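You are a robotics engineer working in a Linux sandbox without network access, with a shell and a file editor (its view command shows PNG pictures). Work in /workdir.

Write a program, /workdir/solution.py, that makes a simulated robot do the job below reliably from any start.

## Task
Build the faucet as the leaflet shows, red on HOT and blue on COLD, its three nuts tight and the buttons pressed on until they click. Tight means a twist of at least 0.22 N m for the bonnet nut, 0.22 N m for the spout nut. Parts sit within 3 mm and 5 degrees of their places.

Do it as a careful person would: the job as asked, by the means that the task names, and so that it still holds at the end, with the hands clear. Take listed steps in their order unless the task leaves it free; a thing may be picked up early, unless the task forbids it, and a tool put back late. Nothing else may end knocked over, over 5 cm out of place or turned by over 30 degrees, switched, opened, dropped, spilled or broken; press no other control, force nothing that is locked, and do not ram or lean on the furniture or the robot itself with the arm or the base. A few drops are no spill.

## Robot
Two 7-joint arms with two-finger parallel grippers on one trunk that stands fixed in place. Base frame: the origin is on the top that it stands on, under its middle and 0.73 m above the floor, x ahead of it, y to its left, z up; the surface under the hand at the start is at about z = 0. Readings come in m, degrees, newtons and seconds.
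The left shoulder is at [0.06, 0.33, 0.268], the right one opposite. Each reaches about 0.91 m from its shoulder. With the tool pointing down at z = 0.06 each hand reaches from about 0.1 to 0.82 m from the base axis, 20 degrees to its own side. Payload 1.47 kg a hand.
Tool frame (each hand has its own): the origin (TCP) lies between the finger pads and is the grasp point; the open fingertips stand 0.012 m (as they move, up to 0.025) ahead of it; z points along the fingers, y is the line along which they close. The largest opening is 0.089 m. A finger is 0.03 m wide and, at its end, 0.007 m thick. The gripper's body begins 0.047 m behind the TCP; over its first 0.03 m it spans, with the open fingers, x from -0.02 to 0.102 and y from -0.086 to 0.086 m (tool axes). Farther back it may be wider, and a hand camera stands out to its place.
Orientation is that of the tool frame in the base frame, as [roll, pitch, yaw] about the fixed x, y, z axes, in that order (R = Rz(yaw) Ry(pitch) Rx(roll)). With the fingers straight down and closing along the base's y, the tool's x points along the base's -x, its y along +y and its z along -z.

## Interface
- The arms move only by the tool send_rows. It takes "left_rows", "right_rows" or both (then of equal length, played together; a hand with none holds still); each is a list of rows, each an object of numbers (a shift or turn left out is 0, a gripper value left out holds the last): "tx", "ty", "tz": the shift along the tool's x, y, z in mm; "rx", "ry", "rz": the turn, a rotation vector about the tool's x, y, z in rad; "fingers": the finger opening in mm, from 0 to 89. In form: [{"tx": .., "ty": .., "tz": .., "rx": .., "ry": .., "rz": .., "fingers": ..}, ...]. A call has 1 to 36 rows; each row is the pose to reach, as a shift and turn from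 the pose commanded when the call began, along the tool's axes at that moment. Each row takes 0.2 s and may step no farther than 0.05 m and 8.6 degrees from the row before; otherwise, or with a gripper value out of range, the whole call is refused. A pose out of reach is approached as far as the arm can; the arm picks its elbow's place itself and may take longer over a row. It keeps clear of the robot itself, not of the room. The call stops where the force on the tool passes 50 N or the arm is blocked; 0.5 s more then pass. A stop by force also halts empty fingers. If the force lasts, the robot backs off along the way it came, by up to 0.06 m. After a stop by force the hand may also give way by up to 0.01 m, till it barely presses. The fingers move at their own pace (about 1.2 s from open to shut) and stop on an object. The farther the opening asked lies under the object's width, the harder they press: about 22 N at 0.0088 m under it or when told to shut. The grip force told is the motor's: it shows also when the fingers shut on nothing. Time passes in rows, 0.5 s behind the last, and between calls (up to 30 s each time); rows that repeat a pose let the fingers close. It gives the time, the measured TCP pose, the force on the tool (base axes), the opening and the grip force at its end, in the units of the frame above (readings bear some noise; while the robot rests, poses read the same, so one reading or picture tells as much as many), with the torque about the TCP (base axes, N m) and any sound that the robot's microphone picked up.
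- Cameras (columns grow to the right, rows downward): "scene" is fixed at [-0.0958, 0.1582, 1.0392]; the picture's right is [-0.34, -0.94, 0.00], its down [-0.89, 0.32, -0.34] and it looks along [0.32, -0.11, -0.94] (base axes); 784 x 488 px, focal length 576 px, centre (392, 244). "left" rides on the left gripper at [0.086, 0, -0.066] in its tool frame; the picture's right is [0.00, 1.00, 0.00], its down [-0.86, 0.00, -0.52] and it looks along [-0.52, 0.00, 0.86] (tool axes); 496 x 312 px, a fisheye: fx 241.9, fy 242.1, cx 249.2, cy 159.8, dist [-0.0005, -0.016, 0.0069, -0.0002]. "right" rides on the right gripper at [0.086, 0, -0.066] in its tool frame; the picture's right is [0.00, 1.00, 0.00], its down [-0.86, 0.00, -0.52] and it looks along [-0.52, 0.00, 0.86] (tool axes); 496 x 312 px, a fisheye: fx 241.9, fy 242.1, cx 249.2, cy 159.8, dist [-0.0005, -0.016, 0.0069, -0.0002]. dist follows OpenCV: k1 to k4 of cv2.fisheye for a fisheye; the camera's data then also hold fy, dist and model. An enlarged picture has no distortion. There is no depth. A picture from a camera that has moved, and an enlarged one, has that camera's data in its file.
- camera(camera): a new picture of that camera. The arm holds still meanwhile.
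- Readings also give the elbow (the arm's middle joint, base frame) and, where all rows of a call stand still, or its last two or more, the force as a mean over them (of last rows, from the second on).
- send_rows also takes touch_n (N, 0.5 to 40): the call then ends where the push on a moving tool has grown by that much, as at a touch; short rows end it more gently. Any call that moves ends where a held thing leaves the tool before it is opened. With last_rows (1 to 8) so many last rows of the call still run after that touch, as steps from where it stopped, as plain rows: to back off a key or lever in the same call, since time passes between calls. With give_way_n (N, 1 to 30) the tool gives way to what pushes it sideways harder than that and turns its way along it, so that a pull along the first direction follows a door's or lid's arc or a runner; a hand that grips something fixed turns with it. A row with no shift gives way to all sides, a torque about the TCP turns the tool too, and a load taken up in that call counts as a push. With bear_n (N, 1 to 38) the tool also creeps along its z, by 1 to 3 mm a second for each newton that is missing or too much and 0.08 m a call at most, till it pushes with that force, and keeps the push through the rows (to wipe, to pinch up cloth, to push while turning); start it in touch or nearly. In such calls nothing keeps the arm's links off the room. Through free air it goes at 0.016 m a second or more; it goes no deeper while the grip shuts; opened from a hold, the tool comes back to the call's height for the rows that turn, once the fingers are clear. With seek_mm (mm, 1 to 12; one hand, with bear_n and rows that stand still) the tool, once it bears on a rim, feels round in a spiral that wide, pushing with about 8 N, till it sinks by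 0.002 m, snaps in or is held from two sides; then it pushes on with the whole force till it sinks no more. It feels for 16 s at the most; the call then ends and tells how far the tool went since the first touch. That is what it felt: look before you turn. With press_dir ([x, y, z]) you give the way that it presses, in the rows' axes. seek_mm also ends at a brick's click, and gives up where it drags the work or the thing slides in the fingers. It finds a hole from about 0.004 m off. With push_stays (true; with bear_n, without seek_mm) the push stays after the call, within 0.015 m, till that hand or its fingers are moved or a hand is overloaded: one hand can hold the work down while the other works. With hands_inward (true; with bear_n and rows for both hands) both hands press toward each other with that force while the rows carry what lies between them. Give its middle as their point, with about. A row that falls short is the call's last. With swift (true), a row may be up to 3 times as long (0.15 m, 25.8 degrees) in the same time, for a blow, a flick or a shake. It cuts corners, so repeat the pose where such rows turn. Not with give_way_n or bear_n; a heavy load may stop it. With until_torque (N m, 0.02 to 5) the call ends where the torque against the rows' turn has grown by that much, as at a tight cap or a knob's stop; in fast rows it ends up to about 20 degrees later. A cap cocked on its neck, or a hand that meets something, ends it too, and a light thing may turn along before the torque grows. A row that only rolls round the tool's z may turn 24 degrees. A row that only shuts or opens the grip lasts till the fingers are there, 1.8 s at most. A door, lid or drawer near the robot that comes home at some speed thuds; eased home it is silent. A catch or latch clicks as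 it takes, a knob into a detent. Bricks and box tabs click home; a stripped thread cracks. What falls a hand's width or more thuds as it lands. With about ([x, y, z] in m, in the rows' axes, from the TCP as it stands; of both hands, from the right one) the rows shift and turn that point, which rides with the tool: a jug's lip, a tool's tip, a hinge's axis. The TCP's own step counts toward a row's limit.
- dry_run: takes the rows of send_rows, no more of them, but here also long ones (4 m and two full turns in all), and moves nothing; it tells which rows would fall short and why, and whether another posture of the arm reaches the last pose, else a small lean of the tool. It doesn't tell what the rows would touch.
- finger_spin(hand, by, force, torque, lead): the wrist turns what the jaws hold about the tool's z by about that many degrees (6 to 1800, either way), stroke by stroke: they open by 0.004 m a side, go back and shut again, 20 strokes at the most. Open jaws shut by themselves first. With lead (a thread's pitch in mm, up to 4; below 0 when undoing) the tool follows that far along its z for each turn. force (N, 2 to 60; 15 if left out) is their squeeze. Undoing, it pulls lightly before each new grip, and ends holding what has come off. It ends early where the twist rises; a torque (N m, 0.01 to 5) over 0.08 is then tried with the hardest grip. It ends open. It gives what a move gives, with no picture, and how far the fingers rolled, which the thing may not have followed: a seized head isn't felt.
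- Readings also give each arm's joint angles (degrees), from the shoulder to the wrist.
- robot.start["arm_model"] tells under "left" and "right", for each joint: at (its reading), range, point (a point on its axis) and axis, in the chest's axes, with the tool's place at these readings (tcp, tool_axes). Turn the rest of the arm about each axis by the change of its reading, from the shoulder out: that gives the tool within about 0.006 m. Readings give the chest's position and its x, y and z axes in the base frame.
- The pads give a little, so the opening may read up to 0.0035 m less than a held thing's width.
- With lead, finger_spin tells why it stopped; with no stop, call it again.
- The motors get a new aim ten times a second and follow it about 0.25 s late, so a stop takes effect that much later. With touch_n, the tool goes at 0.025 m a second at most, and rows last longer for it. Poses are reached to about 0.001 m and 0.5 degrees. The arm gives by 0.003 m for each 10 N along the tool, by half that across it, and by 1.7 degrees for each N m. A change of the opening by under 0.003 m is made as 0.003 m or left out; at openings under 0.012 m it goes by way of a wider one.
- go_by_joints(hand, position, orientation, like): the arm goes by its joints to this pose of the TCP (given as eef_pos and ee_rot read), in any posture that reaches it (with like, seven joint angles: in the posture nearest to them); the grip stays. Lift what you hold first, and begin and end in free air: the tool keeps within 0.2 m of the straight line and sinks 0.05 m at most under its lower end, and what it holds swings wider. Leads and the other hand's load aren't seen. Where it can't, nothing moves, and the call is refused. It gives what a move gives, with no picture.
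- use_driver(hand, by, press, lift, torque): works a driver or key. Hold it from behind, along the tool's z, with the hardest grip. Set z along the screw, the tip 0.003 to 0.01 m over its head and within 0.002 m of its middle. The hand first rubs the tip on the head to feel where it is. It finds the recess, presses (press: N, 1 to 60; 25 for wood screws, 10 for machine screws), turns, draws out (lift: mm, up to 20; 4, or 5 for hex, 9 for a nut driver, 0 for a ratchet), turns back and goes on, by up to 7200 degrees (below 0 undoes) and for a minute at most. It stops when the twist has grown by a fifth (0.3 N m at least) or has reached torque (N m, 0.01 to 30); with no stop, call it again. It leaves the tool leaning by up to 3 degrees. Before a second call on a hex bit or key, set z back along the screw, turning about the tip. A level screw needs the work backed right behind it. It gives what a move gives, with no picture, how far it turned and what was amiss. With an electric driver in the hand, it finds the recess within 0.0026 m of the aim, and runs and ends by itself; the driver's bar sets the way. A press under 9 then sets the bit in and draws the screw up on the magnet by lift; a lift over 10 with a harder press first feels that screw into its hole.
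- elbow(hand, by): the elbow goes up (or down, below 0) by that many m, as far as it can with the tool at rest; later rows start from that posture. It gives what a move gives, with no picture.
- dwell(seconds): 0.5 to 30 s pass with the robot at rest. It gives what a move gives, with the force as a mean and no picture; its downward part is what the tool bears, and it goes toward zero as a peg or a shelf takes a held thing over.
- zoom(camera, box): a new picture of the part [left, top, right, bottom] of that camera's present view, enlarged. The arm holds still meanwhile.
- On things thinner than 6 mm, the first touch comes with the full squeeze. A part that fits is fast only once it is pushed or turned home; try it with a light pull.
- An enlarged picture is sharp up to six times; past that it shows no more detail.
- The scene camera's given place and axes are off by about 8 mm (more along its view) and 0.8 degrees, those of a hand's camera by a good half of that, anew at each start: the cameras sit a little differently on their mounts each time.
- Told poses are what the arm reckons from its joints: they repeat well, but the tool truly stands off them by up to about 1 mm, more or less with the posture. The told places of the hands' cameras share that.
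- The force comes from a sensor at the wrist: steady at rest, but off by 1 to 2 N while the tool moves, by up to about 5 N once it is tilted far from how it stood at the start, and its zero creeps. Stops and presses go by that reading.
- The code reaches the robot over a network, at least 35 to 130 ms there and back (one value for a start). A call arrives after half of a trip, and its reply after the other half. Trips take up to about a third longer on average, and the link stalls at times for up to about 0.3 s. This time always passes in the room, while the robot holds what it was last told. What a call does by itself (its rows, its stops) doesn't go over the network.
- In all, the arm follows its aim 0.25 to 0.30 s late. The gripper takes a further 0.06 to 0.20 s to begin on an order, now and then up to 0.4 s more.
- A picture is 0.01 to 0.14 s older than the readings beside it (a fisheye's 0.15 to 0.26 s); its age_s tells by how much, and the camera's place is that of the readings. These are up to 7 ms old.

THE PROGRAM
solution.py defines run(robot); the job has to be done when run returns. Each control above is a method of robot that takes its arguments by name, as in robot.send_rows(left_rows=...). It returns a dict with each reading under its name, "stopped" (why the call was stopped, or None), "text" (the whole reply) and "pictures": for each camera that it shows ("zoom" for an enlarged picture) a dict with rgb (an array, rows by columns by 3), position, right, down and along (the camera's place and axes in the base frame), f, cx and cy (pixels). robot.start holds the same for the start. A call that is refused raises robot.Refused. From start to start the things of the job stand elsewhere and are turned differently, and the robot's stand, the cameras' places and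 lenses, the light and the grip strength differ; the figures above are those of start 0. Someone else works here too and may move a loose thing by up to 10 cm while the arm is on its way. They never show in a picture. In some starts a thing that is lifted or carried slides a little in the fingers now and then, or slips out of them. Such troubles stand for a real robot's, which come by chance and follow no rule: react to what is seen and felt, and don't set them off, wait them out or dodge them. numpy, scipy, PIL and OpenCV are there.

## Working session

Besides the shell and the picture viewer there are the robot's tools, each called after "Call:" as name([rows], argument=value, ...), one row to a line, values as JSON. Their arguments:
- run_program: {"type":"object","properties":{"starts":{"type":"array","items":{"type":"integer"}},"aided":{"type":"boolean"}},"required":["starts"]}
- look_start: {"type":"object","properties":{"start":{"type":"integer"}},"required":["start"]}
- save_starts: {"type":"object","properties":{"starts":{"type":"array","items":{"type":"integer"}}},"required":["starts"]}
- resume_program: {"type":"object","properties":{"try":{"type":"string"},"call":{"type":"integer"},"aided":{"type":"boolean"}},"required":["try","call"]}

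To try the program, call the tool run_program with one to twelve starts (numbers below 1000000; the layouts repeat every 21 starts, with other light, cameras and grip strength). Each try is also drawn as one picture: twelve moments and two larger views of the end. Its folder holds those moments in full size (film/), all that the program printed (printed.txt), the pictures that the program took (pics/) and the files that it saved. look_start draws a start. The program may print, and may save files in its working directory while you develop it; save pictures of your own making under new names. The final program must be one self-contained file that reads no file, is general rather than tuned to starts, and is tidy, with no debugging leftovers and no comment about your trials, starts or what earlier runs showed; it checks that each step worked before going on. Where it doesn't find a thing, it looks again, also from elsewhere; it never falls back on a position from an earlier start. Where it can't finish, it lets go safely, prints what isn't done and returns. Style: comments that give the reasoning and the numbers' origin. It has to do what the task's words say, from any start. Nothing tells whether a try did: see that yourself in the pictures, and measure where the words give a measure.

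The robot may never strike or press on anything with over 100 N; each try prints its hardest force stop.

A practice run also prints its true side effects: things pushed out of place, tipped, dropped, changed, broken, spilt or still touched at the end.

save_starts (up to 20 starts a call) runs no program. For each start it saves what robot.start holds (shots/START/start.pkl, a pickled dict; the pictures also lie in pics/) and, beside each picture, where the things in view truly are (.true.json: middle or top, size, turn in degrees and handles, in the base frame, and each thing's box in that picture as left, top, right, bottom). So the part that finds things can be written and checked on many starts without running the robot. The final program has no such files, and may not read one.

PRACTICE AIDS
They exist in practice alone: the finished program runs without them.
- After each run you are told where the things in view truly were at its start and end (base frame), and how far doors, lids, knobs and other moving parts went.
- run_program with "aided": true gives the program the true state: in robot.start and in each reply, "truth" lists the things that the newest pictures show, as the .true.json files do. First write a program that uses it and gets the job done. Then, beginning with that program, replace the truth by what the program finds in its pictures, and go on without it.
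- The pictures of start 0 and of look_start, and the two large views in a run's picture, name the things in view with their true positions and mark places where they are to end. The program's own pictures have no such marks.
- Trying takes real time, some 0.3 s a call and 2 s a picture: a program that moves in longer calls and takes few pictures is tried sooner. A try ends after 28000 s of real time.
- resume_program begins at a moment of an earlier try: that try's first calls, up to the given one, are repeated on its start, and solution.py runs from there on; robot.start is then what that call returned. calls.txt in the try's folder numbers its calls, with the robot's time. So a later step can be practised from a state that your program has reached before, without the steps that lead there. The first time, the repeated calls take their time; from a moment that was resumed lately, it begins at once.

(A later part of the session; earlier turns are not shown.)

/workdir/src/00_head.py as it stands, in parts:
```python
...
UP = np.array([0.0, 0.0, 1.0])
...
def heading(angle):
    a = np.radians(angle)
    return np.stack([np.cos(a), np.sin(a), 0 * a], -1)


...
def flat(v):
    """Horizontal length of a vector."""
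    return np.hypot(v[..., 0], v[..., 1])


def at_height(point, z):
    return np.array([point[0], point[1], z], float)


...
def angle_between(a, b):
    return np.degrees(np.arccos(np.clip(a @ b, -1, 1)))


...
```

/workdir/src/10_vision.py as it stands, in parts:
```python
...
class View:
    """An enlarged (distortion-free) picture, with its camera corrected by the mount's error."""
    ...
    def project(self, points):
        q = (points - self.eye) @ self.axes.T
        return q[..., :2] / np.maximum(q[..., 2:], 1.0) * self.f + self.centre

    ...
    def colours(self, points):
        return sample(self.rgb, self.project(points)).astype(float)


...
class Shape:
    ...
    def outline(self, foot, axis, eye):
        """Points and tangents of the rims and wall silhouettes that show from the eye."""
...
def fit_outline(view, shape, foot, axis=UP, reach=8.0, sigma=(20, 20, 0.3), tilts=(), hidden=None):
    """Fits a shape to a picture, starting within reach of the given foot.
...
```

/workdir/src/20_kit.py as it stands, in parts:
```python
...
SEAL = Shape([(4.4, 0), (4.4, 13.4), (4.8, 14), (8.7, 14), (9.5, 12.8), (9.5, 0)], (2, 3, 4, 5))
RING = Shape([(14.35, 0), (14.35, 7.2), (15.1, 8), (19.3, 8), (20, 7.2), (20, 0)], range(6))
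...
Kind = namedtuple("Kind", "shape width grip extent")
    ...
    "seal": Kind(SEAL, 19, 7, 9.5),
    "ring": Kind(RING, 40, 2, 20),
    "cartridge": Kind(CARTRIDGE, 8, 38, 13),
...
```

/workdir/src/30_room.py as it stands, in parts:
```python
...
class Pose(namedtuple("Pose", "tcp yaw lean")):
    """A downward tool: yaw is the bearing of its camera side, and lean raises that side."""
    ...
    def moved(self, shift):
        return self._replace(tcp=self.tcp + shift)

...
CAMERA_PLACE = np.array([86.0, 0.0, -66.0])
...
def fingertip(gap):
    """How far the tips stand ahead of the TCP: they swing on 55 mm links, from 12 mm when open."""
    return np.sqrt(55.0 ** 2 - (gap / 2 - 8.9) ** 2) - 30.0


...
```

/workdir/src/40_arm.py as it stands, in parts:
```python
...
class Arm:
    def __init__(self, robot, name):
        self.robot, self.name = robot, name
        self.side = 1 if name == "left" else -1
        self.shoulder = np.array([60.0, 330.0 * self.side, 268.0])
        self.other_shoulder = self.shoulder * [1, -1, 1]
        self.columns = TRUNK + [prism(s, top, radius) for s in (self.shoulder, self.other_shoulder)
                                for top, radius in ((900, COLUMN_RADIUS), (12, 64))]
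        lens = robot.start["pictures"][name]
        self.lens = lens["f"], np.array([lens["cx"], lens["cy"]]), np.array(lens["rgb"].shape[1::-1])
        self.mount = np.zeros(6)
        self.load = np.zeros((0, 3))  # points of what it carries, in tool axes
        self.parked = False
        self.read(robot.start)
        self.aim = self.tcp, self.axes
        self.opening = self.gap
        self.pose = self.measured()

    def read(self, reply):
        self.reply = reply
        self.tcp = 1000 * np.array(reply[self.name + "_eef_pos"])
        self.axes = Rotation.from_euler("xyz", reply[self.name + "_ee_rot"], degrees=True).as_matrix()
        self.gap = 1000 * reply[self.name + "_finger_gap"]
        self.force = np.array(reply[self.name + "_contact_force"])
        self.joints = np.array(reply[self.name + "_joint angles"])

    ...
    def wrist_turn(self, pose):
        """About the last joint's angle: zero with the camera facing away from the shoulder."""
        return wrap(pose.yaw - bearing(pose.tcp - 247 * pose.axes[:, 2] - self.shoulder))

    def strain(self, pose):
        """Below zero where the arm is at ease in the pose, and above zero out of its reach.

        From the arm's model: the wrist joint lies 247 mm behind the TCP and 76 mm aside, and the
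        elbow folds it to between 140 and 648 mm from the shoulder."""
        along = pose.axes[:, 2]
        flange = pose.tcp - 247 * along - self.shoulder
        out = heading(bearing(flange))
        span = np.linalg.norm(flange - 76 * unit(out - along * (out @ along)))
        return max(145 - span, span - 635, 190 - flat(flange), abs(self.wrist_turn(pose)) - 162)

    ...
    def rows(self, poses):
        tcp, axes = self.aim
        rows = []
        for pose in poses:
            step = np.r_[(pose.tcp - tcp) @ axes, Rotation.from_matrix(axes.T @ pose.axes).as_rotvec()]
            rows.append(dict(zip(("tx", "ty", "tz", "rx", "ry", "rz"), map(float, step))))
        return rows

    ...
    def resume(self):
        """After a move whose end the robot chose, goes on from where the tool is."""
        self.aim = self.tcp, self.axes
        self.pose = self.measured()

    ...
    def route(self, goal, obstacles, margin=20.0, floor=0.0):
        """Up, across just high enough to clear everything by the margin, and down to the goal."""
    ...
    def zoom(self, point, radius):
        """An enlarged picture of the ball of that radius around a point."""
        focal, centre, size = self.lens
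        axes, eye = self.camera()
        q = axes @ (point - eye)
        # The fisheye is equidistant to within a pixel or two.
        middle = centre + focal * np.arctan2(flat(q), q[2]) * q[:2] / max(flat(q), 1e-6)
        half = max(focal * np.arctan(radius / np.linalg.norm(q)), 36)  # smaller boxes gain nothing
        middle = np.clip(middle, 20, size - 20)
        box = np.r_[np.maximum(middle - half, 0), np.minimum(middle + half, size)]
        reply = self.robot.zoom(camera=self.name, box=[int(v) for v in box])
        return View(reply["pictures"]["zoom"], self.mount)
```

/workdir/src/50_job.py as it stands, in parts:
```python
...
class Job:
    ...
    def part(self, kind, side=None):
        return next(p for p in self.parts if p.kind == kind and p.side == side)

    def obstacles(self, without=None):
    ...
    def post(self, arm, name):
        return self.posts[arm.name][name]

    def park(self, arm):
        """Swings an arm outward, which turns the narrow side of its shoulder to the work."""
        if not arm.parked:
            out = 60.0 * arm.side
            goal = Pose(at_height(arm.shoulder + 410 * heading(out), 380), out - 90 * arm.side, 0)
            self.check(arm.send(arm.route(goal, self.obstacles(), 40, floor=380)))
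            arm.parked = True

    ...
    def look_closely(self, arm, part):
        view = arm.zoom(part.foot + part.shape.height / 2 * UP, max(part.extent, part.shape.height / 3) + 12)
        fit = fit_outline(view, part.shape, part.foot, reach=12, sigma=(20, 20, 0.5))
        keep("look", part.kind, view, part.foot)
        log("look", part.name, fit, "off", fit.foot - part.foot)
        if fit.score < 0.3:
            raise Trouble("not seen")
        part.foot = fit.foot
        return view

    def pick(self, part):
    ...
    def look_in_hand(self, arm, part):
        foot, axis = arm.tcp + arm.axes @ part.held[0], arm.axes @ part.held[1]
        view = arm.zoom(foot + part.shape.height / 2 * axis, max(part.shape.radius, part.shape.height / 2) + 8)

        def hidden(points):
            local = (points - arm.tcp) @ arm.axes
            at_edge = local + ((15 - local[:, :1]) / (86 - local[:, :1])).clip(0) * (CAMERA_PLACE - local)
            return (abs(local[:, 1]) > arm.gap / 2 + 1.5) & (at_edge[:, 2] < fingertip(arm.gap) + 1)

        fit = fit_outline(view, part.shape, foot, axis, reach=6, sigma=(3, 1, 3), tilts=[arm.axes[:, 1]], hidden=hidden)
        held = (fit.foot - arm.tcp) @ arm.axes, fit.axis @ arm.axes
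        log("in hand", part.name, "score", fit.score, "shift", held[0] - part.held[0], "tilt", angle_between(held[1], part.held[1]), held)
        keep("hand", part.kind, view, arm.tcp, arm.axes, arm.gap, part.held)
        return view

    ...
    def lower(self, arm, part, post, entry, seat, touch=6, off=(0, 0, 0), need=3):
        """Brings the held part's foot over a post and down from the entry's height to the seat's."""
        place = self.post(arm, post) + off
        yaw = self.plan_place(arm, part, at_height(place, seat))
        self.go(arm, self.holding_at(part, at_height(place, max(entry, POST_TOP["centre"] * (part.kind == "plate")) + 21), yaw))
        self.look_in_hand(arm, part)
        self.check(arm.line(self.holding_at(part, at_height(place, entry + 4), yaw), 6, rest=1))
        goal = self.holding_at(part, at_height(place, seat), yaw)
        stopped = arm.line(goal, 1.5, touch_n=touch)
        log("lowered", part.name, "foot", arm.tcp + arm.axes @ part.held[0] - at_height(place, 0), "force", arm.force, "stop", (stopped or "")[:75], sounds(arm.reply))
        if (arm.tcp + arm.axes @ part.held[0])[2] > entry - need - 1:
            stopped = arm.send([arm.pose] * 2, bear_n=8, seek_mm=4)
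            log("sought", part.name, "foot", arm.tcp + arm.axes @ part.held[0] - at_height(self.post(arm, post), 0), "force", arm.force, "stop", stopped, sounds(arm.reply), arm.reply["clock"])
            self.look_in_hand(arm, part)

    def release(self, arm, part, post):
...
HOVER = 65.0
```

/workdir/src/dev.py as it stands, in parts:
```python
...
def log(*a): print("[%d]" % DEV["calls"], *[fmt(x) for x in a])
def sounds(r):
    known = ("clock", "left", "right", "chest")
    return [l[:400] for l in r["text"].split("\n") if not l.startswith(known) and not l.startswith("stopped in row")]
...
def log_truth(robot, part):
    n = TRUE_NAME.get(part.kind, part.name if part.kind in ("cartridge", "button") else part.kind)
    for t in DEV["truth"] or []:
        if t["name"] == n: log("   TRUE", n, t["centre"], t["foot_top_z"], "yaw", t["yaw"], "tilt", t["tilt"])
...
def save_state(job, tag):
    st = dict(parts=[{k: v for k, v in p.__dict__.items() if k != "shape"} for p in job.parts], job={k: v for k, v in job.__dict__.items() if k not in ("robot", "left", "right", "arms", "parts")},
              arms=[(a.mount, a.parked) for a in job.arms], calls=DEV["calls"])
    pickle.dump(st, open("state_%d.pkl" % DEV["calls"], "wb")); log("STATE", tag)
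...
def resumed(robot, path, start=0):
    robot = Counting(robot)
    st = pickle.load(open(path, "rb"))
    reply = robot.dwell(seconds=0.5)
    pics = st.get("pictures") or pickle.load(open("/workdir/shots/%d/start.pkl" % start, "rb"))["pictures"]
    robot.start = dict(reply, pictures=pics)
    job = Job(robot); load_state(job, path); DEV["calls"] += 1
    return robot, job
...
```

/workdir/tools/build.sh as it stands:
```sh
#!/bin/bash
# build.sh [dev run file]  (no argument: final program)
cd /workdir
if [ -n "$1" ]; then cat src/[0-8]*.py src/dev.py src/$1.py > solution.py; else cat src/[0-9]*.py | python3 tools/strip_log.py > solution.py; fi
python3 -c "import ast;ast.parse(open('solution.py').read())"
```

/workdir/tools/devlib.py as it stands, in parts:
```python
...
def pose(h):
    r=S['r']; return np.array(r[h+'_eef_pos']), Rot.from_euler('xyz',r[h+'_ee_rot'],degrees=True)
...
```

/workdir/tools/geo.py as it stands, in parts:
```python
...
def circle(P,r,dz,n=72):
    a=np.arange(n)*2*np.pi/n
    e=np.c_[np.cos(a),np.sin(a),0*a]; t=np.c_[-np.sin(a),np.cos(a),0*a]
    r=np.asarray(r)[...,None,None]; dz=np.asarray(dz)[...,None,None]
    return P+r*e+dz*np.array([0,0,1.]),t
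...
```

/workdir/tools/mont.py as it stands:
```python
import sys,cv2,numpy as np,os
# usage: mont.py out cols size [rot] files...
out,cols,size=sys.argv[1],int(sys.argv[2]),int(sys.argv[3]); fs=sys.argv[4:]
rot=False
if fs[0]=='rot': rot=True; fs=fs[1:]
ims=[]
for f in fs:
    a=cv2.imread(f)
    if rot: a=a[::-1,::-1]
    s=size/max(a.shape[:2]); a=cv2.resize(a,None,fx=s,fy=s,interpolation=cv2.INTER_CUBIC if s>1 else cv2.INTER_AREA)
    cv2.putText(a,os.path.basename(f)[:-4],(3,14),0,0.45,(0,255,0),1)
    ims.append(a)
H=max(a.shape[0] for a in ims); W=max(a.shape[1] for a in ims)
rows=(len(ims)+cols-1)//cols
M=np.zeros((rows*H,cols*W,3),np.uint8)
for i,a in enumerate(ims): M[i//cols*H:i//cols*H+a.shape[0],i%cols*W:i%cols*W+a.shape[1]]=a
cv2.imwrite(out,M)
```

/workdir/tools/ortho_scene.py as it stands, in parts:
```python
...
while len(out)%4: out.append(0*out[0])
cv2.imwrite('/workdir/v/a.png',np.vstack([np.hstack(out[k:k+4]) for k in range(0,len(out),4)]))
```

```bash
cd /workdir; cat > tools/off.py <<'EOF'
"""offline harness: exec the sources, load kept views"""
import glob,pickle,sys,time
src="".join(open(f).read() for f in sorted(glob.glob('/workdir/src/[0-8]*.py')))+open('/workdir/src/dev.py').read()
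exec(compile(src,'solution','exec'))
def kept(run,tag=None,kind=None):
    out=[]
    for path in sorted(glob.glob('/workdir/runs/%s*/kept.pkl'%run)):
        f=open(path,'rb')
        while True:
            try: c,t,k,d,rest=pickle.load(f)
            except EOFError: break
            if (tag and t!=tag) or (kind and k!=kind): continue
            v=View.__new__(View); v.__dict__.update(d); v.rgb=np.ascontiguousarray(cv2.imdecode(d['rgb'],1)[...,::-1])
            out.append((path.split('/')[-2][:3]+':%d'%c,k,v,rest))
    return out
def draw(v,sets,gamma=1.0,label=''):
    im=np.ascontiguousarray((255*(v.rgb[...,::-1]/255.)**gamma).astype(np.uint8))
    for pts,col in sets:
        for p in v.project(pts): cv2.circle(im,tuple(np.int32(np.round(p*8))),9,col,-1,cv2.LINE_AA,3)
    cv2.putText(im,label,(4,18),0,0.6,(0,255,0),2)
    return im
def sheet(ims,cols,size,path='/workdir/v/a.png'):
    t=[]
    for im in ims:
        s=size/max(im.shape[:2]); r=cv2.resize(im,None,fx=s,fy=s,interpolation=cv2.INTER_AREA)
        o=np.zeros((size,size,3),np.uint8); o[:r.shape[0],:r.shape[1]]=r[:size,:size]; t.append(o)
    while len(t)%cols: t.append(0*t[0])
    cv2.imwrite(path,np.vstack([np.hstack(t[k:k+cols]) for k in range(0,len(t),cols)]))
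EOF
cat > tools/t2.py <<'EOF'
exec(open('/workdir/tools/off.py').read())
def jaw(view,tcp,axes,gap):
    ys=np.arange(-gap/2-20,gap/2+20,0.05); zs=fingertip(gap)-np.arange(3,20,1.0)
    Y,Z=np.meshgrid(ys,zs); P=tcp+np.stack([15+0*Y,Y,Z],-1)@axes.T
    g=np.log(view.colours(P).sum(-1)+30)
    g=ndimage.gaussian_filter1d(g,4,axis=1,order=1)
    s=-sum(np.convolve(r,r) for r in g)
    off=(np.arange(len(s))*0.05+2*ys[0])/2
    s[abs(off)>4]=-9
    return off[s.argmax()], s.max()/ (g*g).sum()
ims=[]
for n,k,v,(tcp,axes,gap,held) in kept('01[34]','hand'):
    print(n,k,gap,jaw(v,tcp,axes,gap),(v.told[1]-tcp)@axes)
    if k=='seal':
        foot=tcp+axes@(held[0]+[0,1.4,0])
        tips=tcp+np.array([[15,1.4+s*(gap/2+d),fingertip(gap)-z] for s in(-1,1) for d in (0,7) for z in (0,5,10)])@axes.T
        ims.append(draw(v,[(SEAL.outline(foot,axes@held[1],v.eye)[0],(0,0,255)),(tips,(0,255,0))],0.45,n))
sheet(ims,3,490)
EOF
python3 tools/t2.py
```

```text
013:68 seal 16.8 (np.float64(1.3000000000000043), np.float64(0.6229685130144021)) [ 86.38   1.1  -65.55]
013:72 seal 16.8 (np.float64(1.0500000000000043), np.float64(0.7745229239744124)) [ 86.55   0.9  -65.45]
013:84 seal 16.0 (np.float64(0.9250000000000007), np.float64(0.8608648761799806)) [ 86.33   0.74 -65.2 ]
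014:99 ring 39.300000000000004 (np.float64(-0.375), np.float64(0.6869466144540565)) [ 87.74  -0.47 -65.52]
014:101 ring 39.300000000000004 (np.float64(-0.30000000000000426), np.float64(0.6796985875070402)) [ 87.49  -0.37 -65.18]
014:103 ring 39.300000000000004 (np.float64(0.09999999999999432), np.float64(0.6541637559535725)) [ 87.5    0.12 -65.89]
014:105 ring 39.300000000000004 (np.float64(0.5999999999999943), np.float64(0.6878378701956447)) [ 87.17   0.48 -65.61]
014:107 ring 39.300000000000004 (np.float64(3.4749999999999943), np.float64(0.4465312243823489)) [ 86.83   1.34 -64.74]
014:109 ring 39.300000000000004 (np.float64(0.8499999999999943), np.float64(0.5607964194332674)) [ 86.64   1.1  -65.26]
014:111 ring 39.300000000000004 (np.float64(0.9249999999999972), np.float64(0.635463696923054)) [ 86.03   1.1  -65.37]
014:113 ring 39.300000000000004 (np.float64(0.625), np.float64(0.5270318181255103)) [ 85.68   0.92 -65.53]
014:115 ring 39.300000000000004 (np.float64(-0.10000000000000142), np.float64(0.452932927631377)) [ 85.65   0.16 -64.92]
```

View /workdir/v/a.png

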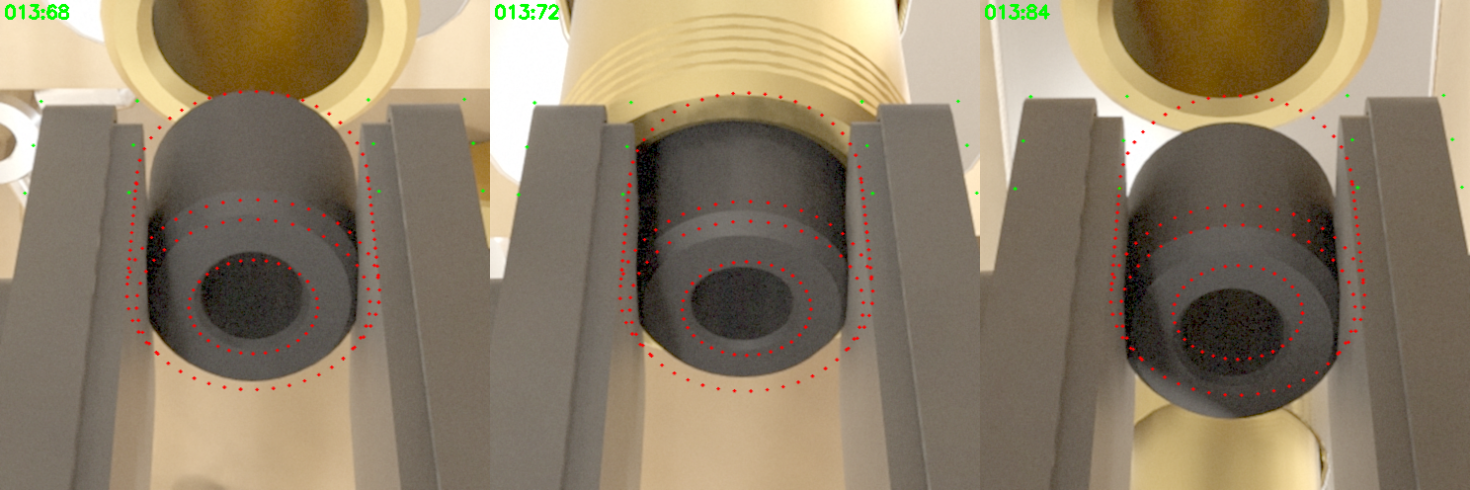

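```bash
cd /workdir
python3 - <<'EOF'
s=open('/workdir/src/40_arm.py').read()
s=s.replace('''        self.mount = np.zeros(6)
''','''        self.mount = np.zeros(6)
        self.bias = np.zeros(3)
''')
s=s.replace('''self.tcp = 1000 * np.array(reply[self.name + "_eef_pos"])''','''self.tcp = 1000 * np.array(reply[self.name + "_eef_pos"]) + self.bias''')
s=s.replace('''        return View(reply["pictures"]["zoom"], self.mount)''','''        view = View(reply["pictures"]["zoom"], self.mount)
        # The told TCP and the told camera differ by a millimetre or so that changes with the
        # posture. The jaws keep their place in the picture, so the camera is the reference.
        change = view.told[1] - self.axes @ CAMERA_PLACE - self.tcp
        self.bias, self.tcp = self.bias + change, self.tcp + change
        self.aim, self.pose = (self.aim[0] + change, self.aim[1]), self.pose.moved(change)
        return view''')
open('/workdir/src/40_arm.py','w').write(s)
s=open('/workdir/src/50_job.py').read()
s=s.replace('''        foot, axis = arm.tcp + arm.axes @ part.held[0], arm.axes @ part.held[1]
        view = arm.zoom(foot + part.shape.height / 2 * axis, max(part.shape.radius, part.shape.height / 2) + 8)
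''','''        view = arm.zoom(arm.tcp + arm.axes @ (part.held[0] + part.shape.height / 2 * part.held[1]), max(part.shape.radius, part.shape.height / 2) + 8)
        foot, axis = arm.tcp + arm.axes @ part.held[0], arm.axes @ part.held[1]
''')
s=s.replace('''"tilt", angle_between(held[1], part.held[1]), held)''','''"tilt", angle_between(held[1], part.held[1]), "bias", arm.bias)''')
s=s.replace('''        if (arm.tcp + arm.axes @ part.held[0])[2] > entry - need - 1:''','''        if (arm.tcp + arm.axes @ part.held[0])[2] > entry - need:''')
s=s.replace('''need=3)''','''need=5)''')
s=s.replace('''"off", fit.foot - part.foot)''','''"off", fit.foot - part.foot, "bias", arm.bias)''')
open('/workdir/src/50_job.py','w').write(s)
s=open('/workdir/src/20_kit.py').read()
s=s.replace('"ring": Kind(RING, 40, 2, 20)','"ring": Kind(RING, 40, 1.5, 20)')
open('/workdir/src/20_kit.py','w').write(s)
EOF
cat > src/dev_x.py <<'EOF'


def run(robot):
    robot, job = resumed(robot, "/workdir/runs/009_start0/state_57.pkl")
    for side in ("hot", "cold"):
        p = job.part("seal", side); arm = job.pick(p); job.lower(arm, p, side, 109, 109 - 6.5); job.release(arm, p, side)
    save_state(job, "seals")
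    p = job.part("ring"); arm = job.pick(p); job.lower(arm, p, "centre", 132, 70, need=12); job.release(arm, p, "centre")
    save_state(job, "ring")
    for side in ("hot", "cold"):
        p = job.part("cartridge", side); arm = job.pick(p); job.lower(arm, p, side, 109, 109 - 26); job.release(arm, p, side)
    save_state(job, "cartridges")
EOF
tools/build.sh dev_x
```

```text
(no output)
```

Call:
resume_program(try="009_start0", call=57, aided=true)

```text
start 0: the program crashed; ended at 236 s after 74 calls; force stops 0; side effects: none; picture: runs/015_start0/film.png
truly, at the start (base frame, m): cover plate middle [0.233, -0.082, 0.007], turned -91.0 degrees; valve seal middle [0.166, -0.141, 0.007], turned -103.0 degrees; hot cartridge middle [0.175, 0.144, 0.037], turned -93.0 degrees; valve shroud middle [0.323, -0.246, 0.025], turned -92.0 degrees; cross handle middle [0.406, 0.142, 0.008], turned -70.0 degrees; valve seal middle [0.246, -0.347, 0.007], turned -120.0 degrees; cold cartridge middle [0.18, 0.244, 0.037], turned -93.0 degrees; valve shroud middle [0.332, -0.381, 0.025], turned -93.0 degrees; cross handle middle [0.383, 0.272, 0.008], turned -47.0 degrees; spray diverter middle [0.177, 0.194, 0.022], turned -93.0 degrees; bearing ring middle [0.52, -0.258, 0.004], turned -72.0 degrees; swivel spout middle [0.395, 0.381, 0.056], turned -101.0 degrees; bonnet nut middle [0.251, 0.164, 0.009], turned -97.0 degrees; hot button middle [0.389, -0.373, 0.006], turned -124.0 degrees; bonnet nut middle [0.315, 0.174, 0.009], turned -68.0 degrees; cold button middle [0.398, -0.217, 0.006], turned -121.0 degrees
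truly, at the end (base frame, m): cover plate middle [0.36, -0.05, 0.07], turned -90.0 degrees; hot cartridge middle [0.36, 0.052, 0.119], turned -89.0 degrees; valve shroud middle [0.323, -0.246, 0.025], turned -92.0 degrees; cross handle middle [0.406, 0.142, 0.008], turned -70.0 degrees; cold cartridge middle [0.18, 0.244, 0.037], turned -92.0 degrees; valve shroud middle [0.332, -0.381, 0.025], turned -93.0 degrees; cross handle middle [0.383, 0.272, 0.008], turned -47.0 degrees; spray diverter middle [0.36, -0.05, 0.116], turned -80.0 degrees; bearing ring middle [0.36, -0.05, 0.081], turned 122.0 degrees; swivel spout middle [0.395, 0.381, 0.056], turned -101.0 degrees; bonnet nut middle [0.251, 0.164, 0.009], turned -97.0 degrees; hot button middle [0.389, -0.373, 0.006], turned -124.0 degrees; bonnet nut middle [0.315, 0.174, 0.009], turned -68.0 degrees; cold button middle [0.398, -0.217, 0.006], turned -121.0 degrees; spout nut middle [0.45, -0.261, 0.011], turned -105.0 degrees; leaflet middle [0.566, 0.003, 0.133], turned -90.0 degrees
.55 143.39   5.12] [0. 0. 1.] 0.76) off [ 0.55 -0.61  0.12] bias [ 0.78 -0.2  -0.5 ]
[110] at grasp [-0.36 -0.29 -1.  ] [ 0.2 -0.1  0.1]
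[111] gripped hot cartridge 8.80 22.00 [ 0.3 -0.1  0. ] [-0.26 -0.19 -0.9 ]
[112] lifted 8.80 [ 0.2  0.  -0.2]
[114] in hand hot cartridge score 0.67 shift [ 0.17 -0.12 -0.36] tilt 0.46 bias [ 0.53 -0.46 -0.3 ]
[116] lowered hot cartridge foot [ 0.33 -0.29 87.52] force [-0.1 -0.3  0.6] stop stopped in row 20 (right hand): the force on the tool changed by as much as []
[117] released 16.00 []
[119] after hot cartridge 0.77 [-0.11  0.45 87.32]
[119]    TRUE hot cartridge [0.36, 0.052, 0.119] [0.087, 0.151] yaw -89.00 tilt 0
[120] plan cold cartridge right ([180.   244.    67.78] 75.00 0) cost 11.82 room 18.82 False
[121] plan cold cartridge right ([180.   244.    67.78] 90.00 0) cost 12.08 room 18.82 False
[122] plan cold cartridge right ([180.   244.    67.78] 60.00 0) cost 12.27 room 18.82 False
[123] plan cold cartridge right ([180.   244.    67.78] 105.00 0) cost 12.53 room 17.99 False
[124] plan cold cartridge right ([180.   244.    67.78] 45.00 0) cost 12.72 room 18.82 False
[125] plan cold cartridge right ([180.   244.    67.78] 30.00 0) cost 13.17 room 18.82 False
[126] plan cold cartridge right ([180.   244.    67.78] 15.00 0) cost 13.62 room 18.82 False
[127] plan cold cartridge right ([180.   244.    67.78] 0.00 0) cost 14.07 room 18.82 False
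[128] plan cold cartridge right ([180.   244.    67.78] 345.00 0) cost 14.52 room 18.82 False
[129] plan cold cartridge right ([180.   244.    67.78] 330.00 0) cost 14.97 room 18.82 False
[130] plan cold cartridge right ([180.   244.    67.78] 195.00 0) cost 15.23 room 18.82 False
[131] plan cold cartridge right ([180.   244.    67.78] 315.00 0) cost 15.42 room 18.82 False
Traceback (most recent call last):
  File "solution.py", line 857, in run
    p = job.part("cartridge", side); arm = job.pick(p); job.lower(arm, p, side, 109, 109 - 26); job.release(arm, p, side)
                                           ~~~~~~~~^^^
  File "solution.py", line 713, in pick
    arm, pose = self.plan_grasp(part)
                ~~~~~~~~~~~~~~~^^^^^^
  File "solution.py", line 700, in plan_grasp
    raise Trouble("no hand can get at it")
<run_path>.Trouble: no hand can get at it
```

```bash
cd /workdir; cat > tools/last.sh <<'EOF'
#!/bin/bash
# last.sh [grep pattern] : printed output of the newest run
d=$(ls -d /workdir/runs/* | tail -1); echo $d; grep -E "${1:-.}" $d/printed.txt | cut -c1-${2:-230}
EOF
chmod +x tools/last.sh; tools/last.sh 'hand|lowered|sought' | head -12
```

```text
/workdir/runs/015_start0
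[68] in hand hot seal score 0.37 shift [-1.16 -0.81 -0.14] tilt 0.58 bias [-0.9 -0.4 -0.8]
[70] lowered hot seal foot [  0.33  -0.29 103.02] force [0.2 0.3 0.1] stop  []
[82] in hand cold seal score 0.28 shift [0.28 0.71 0.21] tilt 1.99 bias [-0.78 -0.57 -0.8 ]
[84] lowered cold seal foot [  0.36  -0.15 105.55] force [-0.2  0.5  0.4] stop stopped in row 7 (left hand): the force on the tool changed by as much as w []
[85] sought cold seal foot [ -0.62   0.84 101.86] force [-1.5  0.7  8.5] stop None ['the left tool went since the first touch: [-0.0011, 0.0012, -0.0037]'] 167.20
[86] in hand cold seal score 0.32 shift [-0.91  0.21  0.67] tilt 0.00 bias [-0.83 -0.45 -0.65]
[99] in hand ring score 0.68 shift [-0.24 -0.16  1.01] tilt 0.16 bias [ 0.79 -0.8  -0.78]
[102] lowered ring foot [ 0.76  0.63 77.84] force [-0.1 -0.4  0.3] stop stopped in row 6 (right hand): the force on the tool changed by as much as  []
[114] in hand hot cartridge score 0.67 shift [ 0.17 -0.12 -0.36] tilt 0.46 bias [ 0.53 -0.46 -0.3 ]
[116] lowered hot cartridge foot [ 0.33 -0.29 87.52] force [-0.1 -0.3  0.6] stop stopped in row 20 (right hand): the force on the tool changed by as much as []
    raise Trouble("no hand can get at it")
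```

```bash
cd /workdir; python3 - <<'EOF'
import pickle,numpy as np,glob
print(glob.glob('/workdir/runs/015_start0/state*'))
f=sorted(glob.glob('/workdir/runs/015_start0/state*'),key=lambda s:int(s.split('_')[-1][:-4]))[-1]
st=pickle.load(open(f,'rb')); st['calls']=119
for p in st['parts']:
    if p['name']=='hot cartridge': p['foot']=np.array([360,52,87.]); p['fitted']=True
pickle.dump(st,open('/workdir/runs/015_start0/state_119.pkl','wb'))
EOF
cat > src/dev_x.py <<'EOF'


def run(robot):
    robot, job = resumed(robot, "/workdir/runs/015_start0/state_119.pkl")
    texts = set()
    def ok(arm, pose):
        poses = arm.route(pose.moved(HOVER * UP), job.obstacles()) + [pose]
        keep = np.unique(np.linspace(0, len(poses) - 1, min(len(poses), 36)).round().astype(int))
        t = robot.dry_run(**{arm.name + "_rows": arm.rows([poses[k] for k in keep])})["text"]
        if "every row is in reach" not in t and len(texts) < 6 and t[-60:] not in texts: texts.add(t[-60:]); print(len(keep), t[:700])
        return "every row is in reach" in t
    S = job.left.shoulder
    for arm in (job.right, job.left):
        if arm is job.left: job.park(job.right)
        for b in (-35, -75):
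            for lean in (0, 12, 24, 36):
                line = ""
                for side in (0, 180):   # camera toward / away from the base; tips always lean toward the base
                    for d in (100, 115, 130, 145, 160, 175, 190):
                        yaw = b + 180 - side
                        pose = Pose(at_height(S + d * heading(b), 0), yaw, lean if side == 0 else -lean)
                        pose = pose.moved(30 * UP - 25 * pose.axes[:, 2])
                        line += ("Y" if ok(arm, pose) else ".") + ("+" if arm.strain(pose) > 0 else " ")
                    line += " | "
                print(arm.name, b, "%2d" % lean, line)
EOF
tools/build.sh dev_x
```

```text
['/workdir/runs/015_start0/state_89.pkl', '/workdir/runs/015_start0/state_105.pkl']
```

Call:
resume_program(try="015_start0", call=119)

```text
start 0: the program ran to its end; ended at 304 s after 226 calls; force stops 0; side effects: none; picture: runs/016_start0/film.png
truly, at the start (base frame, m): cover plate middle [0.233, -0.082, 0.007], turned -91.0 degrees; valve seal middle [0.166, -0.141, 0.007], turned -103.0 degrees; hot cartridge middle [0.175, 0.144, 0.037], turned -93.0 degrees; valve shroud middle [0.323, -0.246, 0.025], turned -92.0 degrees; cross handle middle [0.406, 0.142, 0.008], turned -70.0 degrees; valve seal middle [0.246, -0.347, 0.007], turned -120.0 degrees; cold cartridge middle [0.18, 0.244, 0.037], turned -93.0 degrees; valve shroud middle [0.332, -0.381, 0.025], turned -93.0 degrees; cross handle middle [0.383, 0.272, 0.008], turned -47.0 degrees; spray diverter middle [0.177, 0.194, 0.022], turned -93.0 degrees; bearing ring middle [0.52, -0.258, 0.004], turned -72.0 degrees; swivel spout middle [0.395, 0.381, 0.056], turned -101.0 degrees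; bonnet nut middle [0.251, 0.164, 0.009], turned -97.0 degrees; hot button middle [0.389, -0.373, 0.006], turned -124.0 degrees; bonnet nut middle [0.315, 0.174, 0.009], turned -68.0 degrees; cold button middle [0.398, -0.217, 0.006], turned -121.0 degrees
truly, at the end (base frame, m): cover plate middle [0.36, -0.05, 0.07], turned -90.0 degrees; hot cartridge middle [0.36, 0.052, 0.119], turned -89.0 degrees; valve shroud middle [0.323, -0.246, 0.025], turned -92.0 degrees; cross handle middle [0.406, 0.142, 0.008], turned -70.0 degrees; cold cartridge middle [0.18, 0.244, 0.037], turned -92.0 degrees; valve shroud middle [0.332, -0.381, 0.025], turned -93.0 degrees; cross handle middle [0.383, 0.272, 0.008], turned -47.0 degrees; spray diverter middle [0.36, -0.05, 0.116], turned -80.0 degrees; bearing ring middle [0.36, -0.05, 0.081], turned 122.0 degrees; swivel spout middle [0.395, 0.381, 0.056], turned -101.0 degrees; bonnet nut middle [0.251, 0.164, 0.009], turned -97.0 degrees; hot button middle [0.389, -0.373, 0.006], turned -124.0 degrees; bonnet nut middle [0.315, 0.174, 0.009], turned -68.0 degrees; cold button middle [0.398, -0.217, 0.006], turned -121.0 degrees; spout nut middle [0.45, -0.261, 0.011], turned -105.0 degrees; peat plug middle [0.24, -0.616, 0.036], turned -90.0 degrees
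15 right hand would fall short: row 9, 10, 11, 12, 13, 14, 15 (row 9: the arm would meet the other arm; short by 0.004 m and 1.0 degrees; no clear posture reaches the last pose from here)
15 right hand would fall short: row 10, 11, 12, 13, 14, 15 (row 10: the arm would meet the other arm; short by 0.033 m and 1.0 degrees; no clear posture reaches the last pose from here; it does with the tool turned by [17.0, 25.0, 0.0] degrees about the base axes)
14 right hand would fall short: row 9, 10, 11, 12, 13, 14 (row 9: the arm would meet the other arm; short by 0.026 m and 8.0 degrees; no clear posture reaches the last pose from here; it does with the tool turned by [-5.0, 30.0, 0.0] degrees about the base axes)
14 right hand would fall short: row 10, 11, 12, 13, 14 (row 10: the arm would meet the other arm; short by 0.031 m and 0.0 degrees; no clear posture reaches the last pose from here; it does with the tool turned by [-3.0, 15.0, 0.0] degrees about the base axes)
13 right hand would fall short: row 10, 11, 12, 13 (row 10: the arm would meet the other arm; short by 0.029 m and 0.0 degrees; another posture of the arm reaches the last pose)
21 right hand would fall short: row 17, 18, 19, 20, 21 (row 17: the arm would meet the other arm; short by 0.005 m and 0.0 degrees; no clear posture reaches the last pose from here; it does with the tool turned by [-12.0, 9.0, 0.0] degrees about the base axes)
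right -35  0 . . . . . . .  | . . . . . Y Y  | 
right -35 12 . . . . . . .  | . . . . Y Y Y  | 
right -35 24 . . . . . Y Y  | . . Y Y Y Y Y  | 
right -35 36 . . . Y Y Y Y  | Y Y Y Y Y Y Y  | 
right -75  0 . . . . . . .  | .+. . . . . .  | 
right -75 12 . . . . . . .  | . . . . . Y Y  | 
right -75 24 . . . . . . .  | . . . . Y Y Y  | 
right -75 36 . . . . . Y Y  | . . Y Y Y Y Y  | 
left -35  0 .+.+.+.+.+.+.+ | .+.+.+.+.+Y+Y+ | 
left -35 12 .+.+.+.+Y+Y+Y+ | .+Y+Y+Y+Y Y Y  | 
left -35 24 .+.+Y+Y+Y+Y+Y+ | Y Y Y Y Y Y Y  | 
left -35 36 Y+Y+Y+Y+Y+Y+Y+ | Y Y Y Y Y Y Y  | 
left -75  0 .+.+.+.+.+.+.+ | .+.+.+.+.+Y+Y+ | 
left -75 12 .+.+.+.+Y+Y+Y+ | .+Y+Y+Y+Y Y Y  | 
left -75 24 .+.+Y+Y+Y+Y+Y+ | Y Y Y Y Y Y Y  | 
left -75 36 Y+Y+Y+Y+Y+Y+Y+ | Y Y Y Y Y Y Y  |
```

```bash
cd /workdir; tools/last.sh . 800 | head -12
```

```text
/workdir/runs/016_start0
15 right hand would fall short: row 9, 10, 11, 12, 13, 14, 15 (row 9: the arm would meet the other arm; short by 0.004 m and 1.0 degrees; no clear posture reaches the last pose from here)
15 right hand would fall short: row 10, 11, 12, 13, 14, 15 (row 10: the arm would meet the other arm; short by 0.033 m and 1.0 degrees; no clear posture reaches the last pose from here; it does with the tool turned by [17.0, 25.0, 0.0] degrees about the base axes)
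14 right hand would fall short: row 9, 10, 11, 12, 13, 14 (row 9: the arm would meet the other arm; short by 0.026 m and 8.0 degrees; no clear posture reaches the last pose from here; it does with the tool turned by [-5.0, 30.0, 0.0] degrees about the base axes)
14 right hand would fall short: row 10, 11, 12, 13, 14 (row 10: the arm would meet the other arm; short by 0.031 m and 0.0 degrees; no clear posture reaches the last pose from here; it does with the tool turned by [-3.0, 15.0, 0.0] degrees about the base axes)
13 right hand would fall short: row 10, 11, 12, 13 (row 10: the arm would meet the other arm; short by 0.029 m and 0.0 degrees; another posture of the arm reaches the last pose)
21 right hand would fall short: row 17, 18, 19, 20, 21 (row 17: the arm would meet the other arm; short by 0.005 m and 0.0 degrees; no clear posture reaches the last pose from here; it does with the tool turned by [-12.0, 9.0, 0.0] degrees about the base axes)
right -35  0 . . . . . . .  | . . . . . Y Y  | 
right -35 12 . . . . . . .  | . . . . Y Y Y  | 
right -35 24 . . . . . Y Y  | . . Y Y Y Y Y  | 
right -35 36 . . . Y Y Y Y  | Y Y Y Y Y Y Y  | 
right -75  0 . . . . . . .  | .+. . . . . .  | 
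```

```bash
cd /workdir
python3 - <<'EOF'
import pickle
st=pickle.load(open('/workdir/shots/0/start.pkl','rb'))
print([j['range'] for j in st['arm_model']['left']['joints']] if 'joints' in st['arm_model']['left'] else st['arm_model']['left'])
s=open('/workdir/src/40_arm.py').read()
s=s.replace('''        return max(145 - span, span - 635, 190 - flat(flange), abs(self.wrist_turn(pose)) - 162)''','''        return max(145 - span, span - 635, 190 - flat(flange), abs(self.wrist_turn(pose)) - 162,
                   230 - flat(flange + self.shoulder - self.other_shoulder))''')
open('/workdir/src/40_arm.py','w').write(s)
EOF
cat > src/dev_x.py <<'EOF'


def run(robot):
    robot, job = resumed(robot, "/workdir/runs/015_start0/state_119.pkl")
    p = job.part("cartridge", "cold"); arm = job.pick(p); job.lower(arm, p, "cold", 109, 109 - 26); job.release(arm, p, "cold")
    save_state(job, "cartridges")
    p = job.part("bonnet nut", "hot"); arm = job.pick(p)
    job.lower(arm, p, "hot", 151, 95, need=38)
    for k in range(4):
        r = robot.finger_spin(hand=arm.name, by=720, force=15, torque=0.3, lead=1.5)
        arm.read(r); arm.resume()
        log("spin", r["clock"], arm.pose, arm.gap, arm.joints[-1], arm.force, r[arm.name + "_ft_torque"], r["stopped"], sounds(r))
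        view = arm.zoom(at_height(job.post(arm, "hot"), 118), 30)
        f = fit_outline(view, p.shape, at_height(job.post(arm, "hot"), 103), reach=5, sigma=(.5, .5, 5)); log(f)
        log_truth(robot, p)
        if r["stopped"]: break
EOF
tools/build.sh dev_x
```

```text
{'at': [68.32, -33.09, -27.14, 114.9, -14.42, 95.04, -136.21], 'range': [[-175.0, 175.0], [-116.0, 118.0], [-175.0, 175.0], [-3.0, 181.0], [-175.0, 175.0], [-95.0, 178.0], [-175.0, 175.0]], 'point': [[0.06, 0.33, 0.0], [0.06, 0.33, 0.0], [0.0009, 0.4787, 0.2455], [0.0376, 0.4511, 0.271], [0.2926, 0.2336, 0.3759], [0.2926, 0.2336, 0.3759], [0.3474, 0.181, 0.2789]], 'axis': [[0.0, 0.0, -1.0], [0.9293, 0.3694, 0.0], [0.2017, -0.5074, -0.8378], [0.6858, 0.6838, -0.249], [-0.7192, 0.6892, -0.088], [0.692, 0.7219, -0.001], [0.0007, 0.0008, 1.0]], 'slides': [False, False, False, False, False, False, False], 'tcp': [0.3473, 0.1809, 0.1291], 'tool_axes': [[-1.0, 0.0, 0.0007], [0.0, 1.0, -0.0008], [-0.0007, -0.0008, -1.0]]}
```

Call:
resume_program(try="015_start0", call=119, aided=true)

```text
start 0: the program ran to its end; ended at 407 s after 33 calls; force stops 0; side effects: none; picture: runs/017_start0/film.png
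truly, at the start (base frame, m): cover plate middle [0.233, -0.082, 0.007], turned -91.0 degrees; valve seal middle [0.166, -0.141, 0.007], turned -103.0 degrees; hot cartridge middle [0.175, 0.144, 0.037], turned -93.0 degrees; valve shroud middle [0.323, -0.246, 0.025], turned -92.0 degrees; cross handle middle [0.406, 0.142, 0.008], turned -70.0 degrees; valve seal middle [0.246, -0.347, 0.007], turned -120.0 degrees; cold cartridge middle [0.18, 0.244, 0.037], turned -93.0 degrees; valve shroud middle [0.332, -0.381, 0.025], turned -93.0 degrees; cross handle middle [0.383, 0.272, 0.008], turned -47.0 degrees; spray diverter middle [0.177, 0.194, 0.022], turned -93.0 degrees; bearing ring middle [0.52, -0.258, 0.004], turned -72.0 degrees; swivel spout middle [0.395, 0.381, 0.056], turned -101.0 degrees; bonnet nut middle [0.251, 0.164, 0.009], turned -97.0 degrees; hot button middle [0.389, -0.373, 0.006], turned -124.0 degrees; bonnet nut middle [0.315, 0.174, 0.009], turned -68.0 degrees; cold button middle [0.398, -0.217, 0.006], turned -121.0 degrees
truly, at the end (base frame, m): cover plate middle [0.36, -0.05, 0.07], turned -90.0 degrees; hot cartridge middle [0.36, 0.052, 0.119], turned -89.0 degrees; valve shroud middle [0.323, -0.246, 0.025], turned -92.0 degrees; cross handle middle [0.406, 0.142, 0.008], turned -70.0 degrees; cold cartridge middle [0.36, -0.153, 0.119], turned -134.0 degrees; valve shroud middle [0.332, -0.381, 0.025], turned -93.0 degrees; cross handle middle [0.383, 0.272, 0.008], turned -47.0 degrees; spray diverter middle [0.36, -0.05, 0.116], turned -80.0 degrees; bearing ring middle [0.36, -0.05, 0.081], turned 122.0 degrees; swivel spout middle [0.395, 0.381, 0.056], turned -101.0 degrees; bonnet nut middle [0.36, 0.052, 0.109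], turned -173.0 degrees; hot button middle [0.389, -0.373, 0.006], turned -124.0 degrees; bonnet nut middle [0.315, 0.174, 0.009], turned -68.0 degrees; cold button middle [0.398, -0.217, 0.006], turned -121.0 degrees; spout nut middle [0.45, -0.261, 0.011], turned -105.0 degrees; leaflet middle [0.566, 0.003, 0.133], turned -90.0 degrees
dge ([178.21 243.9    4.64] [0. 0. 1.] 0.73) off [-1.79 -0.1  -0.36] bias [-0.31  0.06 -0.59]
[126] at grasp [-0.04 -0.12  0.15] [0.3 0.3 0.3]
[127] gripped cold cartridge 8.80 21.20 [0.3 0.4 0.2] [-0.14  0.08 -0.25]
[128] lifted 8.80 [ 0.3  0.5 -0.4]
[130] in hand cold cartridge score 0.65 shift [-0.23  0.37 -0.7 ] tilt 0.66 bias [-0.52 -0.17 -0.79]
[132] lowered cold cartridge foot [ 0.5   0.71 86.75] force [0.4 0.8 0.2] stop stopped in row 20 (left hand): the force on the tool changed by as much as  []
[133] released 16.00 []
[135] after cold cartridge 0.64 [ 0.05  0.06 86.93]
[135]    TRUE cold cartridge [0.36, -0.153, 0.119] [0.087, 0.151] yaw -134.00 tilt 0
[135] STATE cartridges
[136] plan hot bonnet nut left ([251.   164.    27.02] 330.00 0) cost 5.39 room 15.95 True
[138] look hot bonnet nut ([250.47 163.13   0.23] [0. 0. 1.] 0.75) off [-0.53 -0.87  0.23] bias [-0.25 -0.16 -0.55]
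[140] at grasp [-0.72 -0.59  0.4 ] [0.1 0.2 0.1]
[141] gripped hot bonnet nut 38.40 22.20 [0.1 0.3 0. ] [-0.62 -0.49  0.4 ]
[142] lifted 38.40 [-0.1 -0.2 -1. ]
[144] in hand hot bonnet nut score 0.52 shift [-0.75  0.5   0.65] tilt 0.55 bias [-0.75 -0.53 -0.4 ]
[146] lowered hot bonnet nut foot [  0.74  -0.07 107.88] force [0.5 0.  0.1] stop stopped in row 34 (left hand): the force on the tool changed by as much as  []
[147] spin 340.60 ([359.45  51.07 131.6 ] 269.90 0.40) 58.00 -49.60 [-0.1  0.1  0.2] [-0.03, -0.02, 0.01] None ['fingers rolled: 720.0', 'strokes: 6']
[148] ([359.12  51.41 104.54] [0. 0. 1.] 0.58)
[148]    TRUE bonnet nut [0.36, 0.052, 0.112] [0.104, 0.121] yaw -160.00 tilt 0
[148]    TRUE bonnet nut [0.315, 0.174, 0.009] [0.0, 0.017] yaw -68.00 tilt 0
[149] spin 393.60 ([359.79  51.44 127.9 ] 269.59 0.70) 58.50 -50.30 [ 0.   0.  -0.2] [-0.03, -0.02, 0.01] None ['fingers rolled: 720.0', 'strokes: 6']
[150] ([359.02  51.48 101.61] [0. 0. 1.] 0.54)
[150]    TRUE bonnet nut [0.36, 0.052, 0.109] [0.101, 0.118] yaw -165.00 tilt 0
[150]    TRUE bonnet nut [0.315, 0.174, 0.009] [0.0, 0.017] yaw -68.00 tilt 0
[151] spin 406.50 ([359.46  51.29 127.86] 260.99 0.60) 57.60 -58.50 [ 0.3  0.  -0.1] [-0.03, 0.03, 0.02] the twist at the wrist rose to the torque asked for ['fingers rolled: 1.0', 'strokes: 2', 'stopped: the twist at the wrist rose to the torque asked for']
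[152] ([358.77  51.33 101.75] [0. 0. 1.] 0.55)
[152]    TRUE bonnet nut [0.36, 0.052, 0.109] [0.101, 0.118] yaw -173.00 tilt 0
[152]    TRUE bonnet nut [0.315, 0.174, 0.009] [0.0, 0.017] yaw -68.00 tilt 0
```

```bash
cd /workdir; tools/last.sh 'plan|hand|lowered|sought|spin|after' 600 | head -12
```

```text
/workdir/runs/017_start0
[122] plan cold cartridge left ([185.92 240.58  66.82] 330.00 -16) cost 35.76 room 14.69 True
[130] in hand cold cartridge score 0.65 shift [-0.23  0.37 -0.7 ] tilt 0.66 bias [-0.52 -0.17 -0.79]
[132] lowered cold cartridge foot [ 0.5   0.71 86.75] force [0.4 0.8 0.2] stop stopped in row 20 (left hand): the force on the tool changed by as much as  []
[135] after cold cartridge 0.64 [ 0.05  0.06 86.93]
[136] plan hot bonnet nut left ([251.   164.    27.02] 330.00 0) cost 5.39 room 15.95 True
[144] in hand hot bonnet nut score 0.52 shift [-0.75  0.5   0.65] tilt 0.55 bias [-0.75 -0.53 -0.4 ]
[146] lowered hot bonnet nut foot [  0.74  -0.07 107.88] force [0.5 0.  0.1] stop stopped in row 34 (left hand): the force on the tool changed by as much as  []
[147] spin 340.60 ([359.45  51.07 131.6 ] 269.90 0.40) 58.00 -49.60 [-0.1  0.1  0.2] [-0.03, -0.02, 0.01] None ['fingers rolled: 720.0', 'strokes: 6']
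[149] spin 393.60 ([359.79  51.44 127.9 ] 269.59 0.70) 58.50 -50.30 [ 0.   0.  -0.2] [-0.03, -0.02, 0.01] None ['fingers rolled: 720.0', 'strokes: 6']
[151] spin 406.50 ([359.46  51.29 127.86] 260.99 0.60) 57.60 -58.50 [ 0.3  0.  -0.1] [-0.03, 0.03, 0.02] the twist at the wrist rose to the torque asked for ['fingers rolled: 1.0', 'strokes: 2', 'stopped: the twist at the wrist rose to the torque asked for']
```

```bash
cd /workdir
python3 tools/mont.py v/a.png 4 400 $(ls runs/015_start0/pics/*zoom.png | tail -3) $(ls runs/017_start0/pics/*zoom.png | tail -8 | sed -n '1p;2p;4p;5p;8p')
```

```text
(no output)
```

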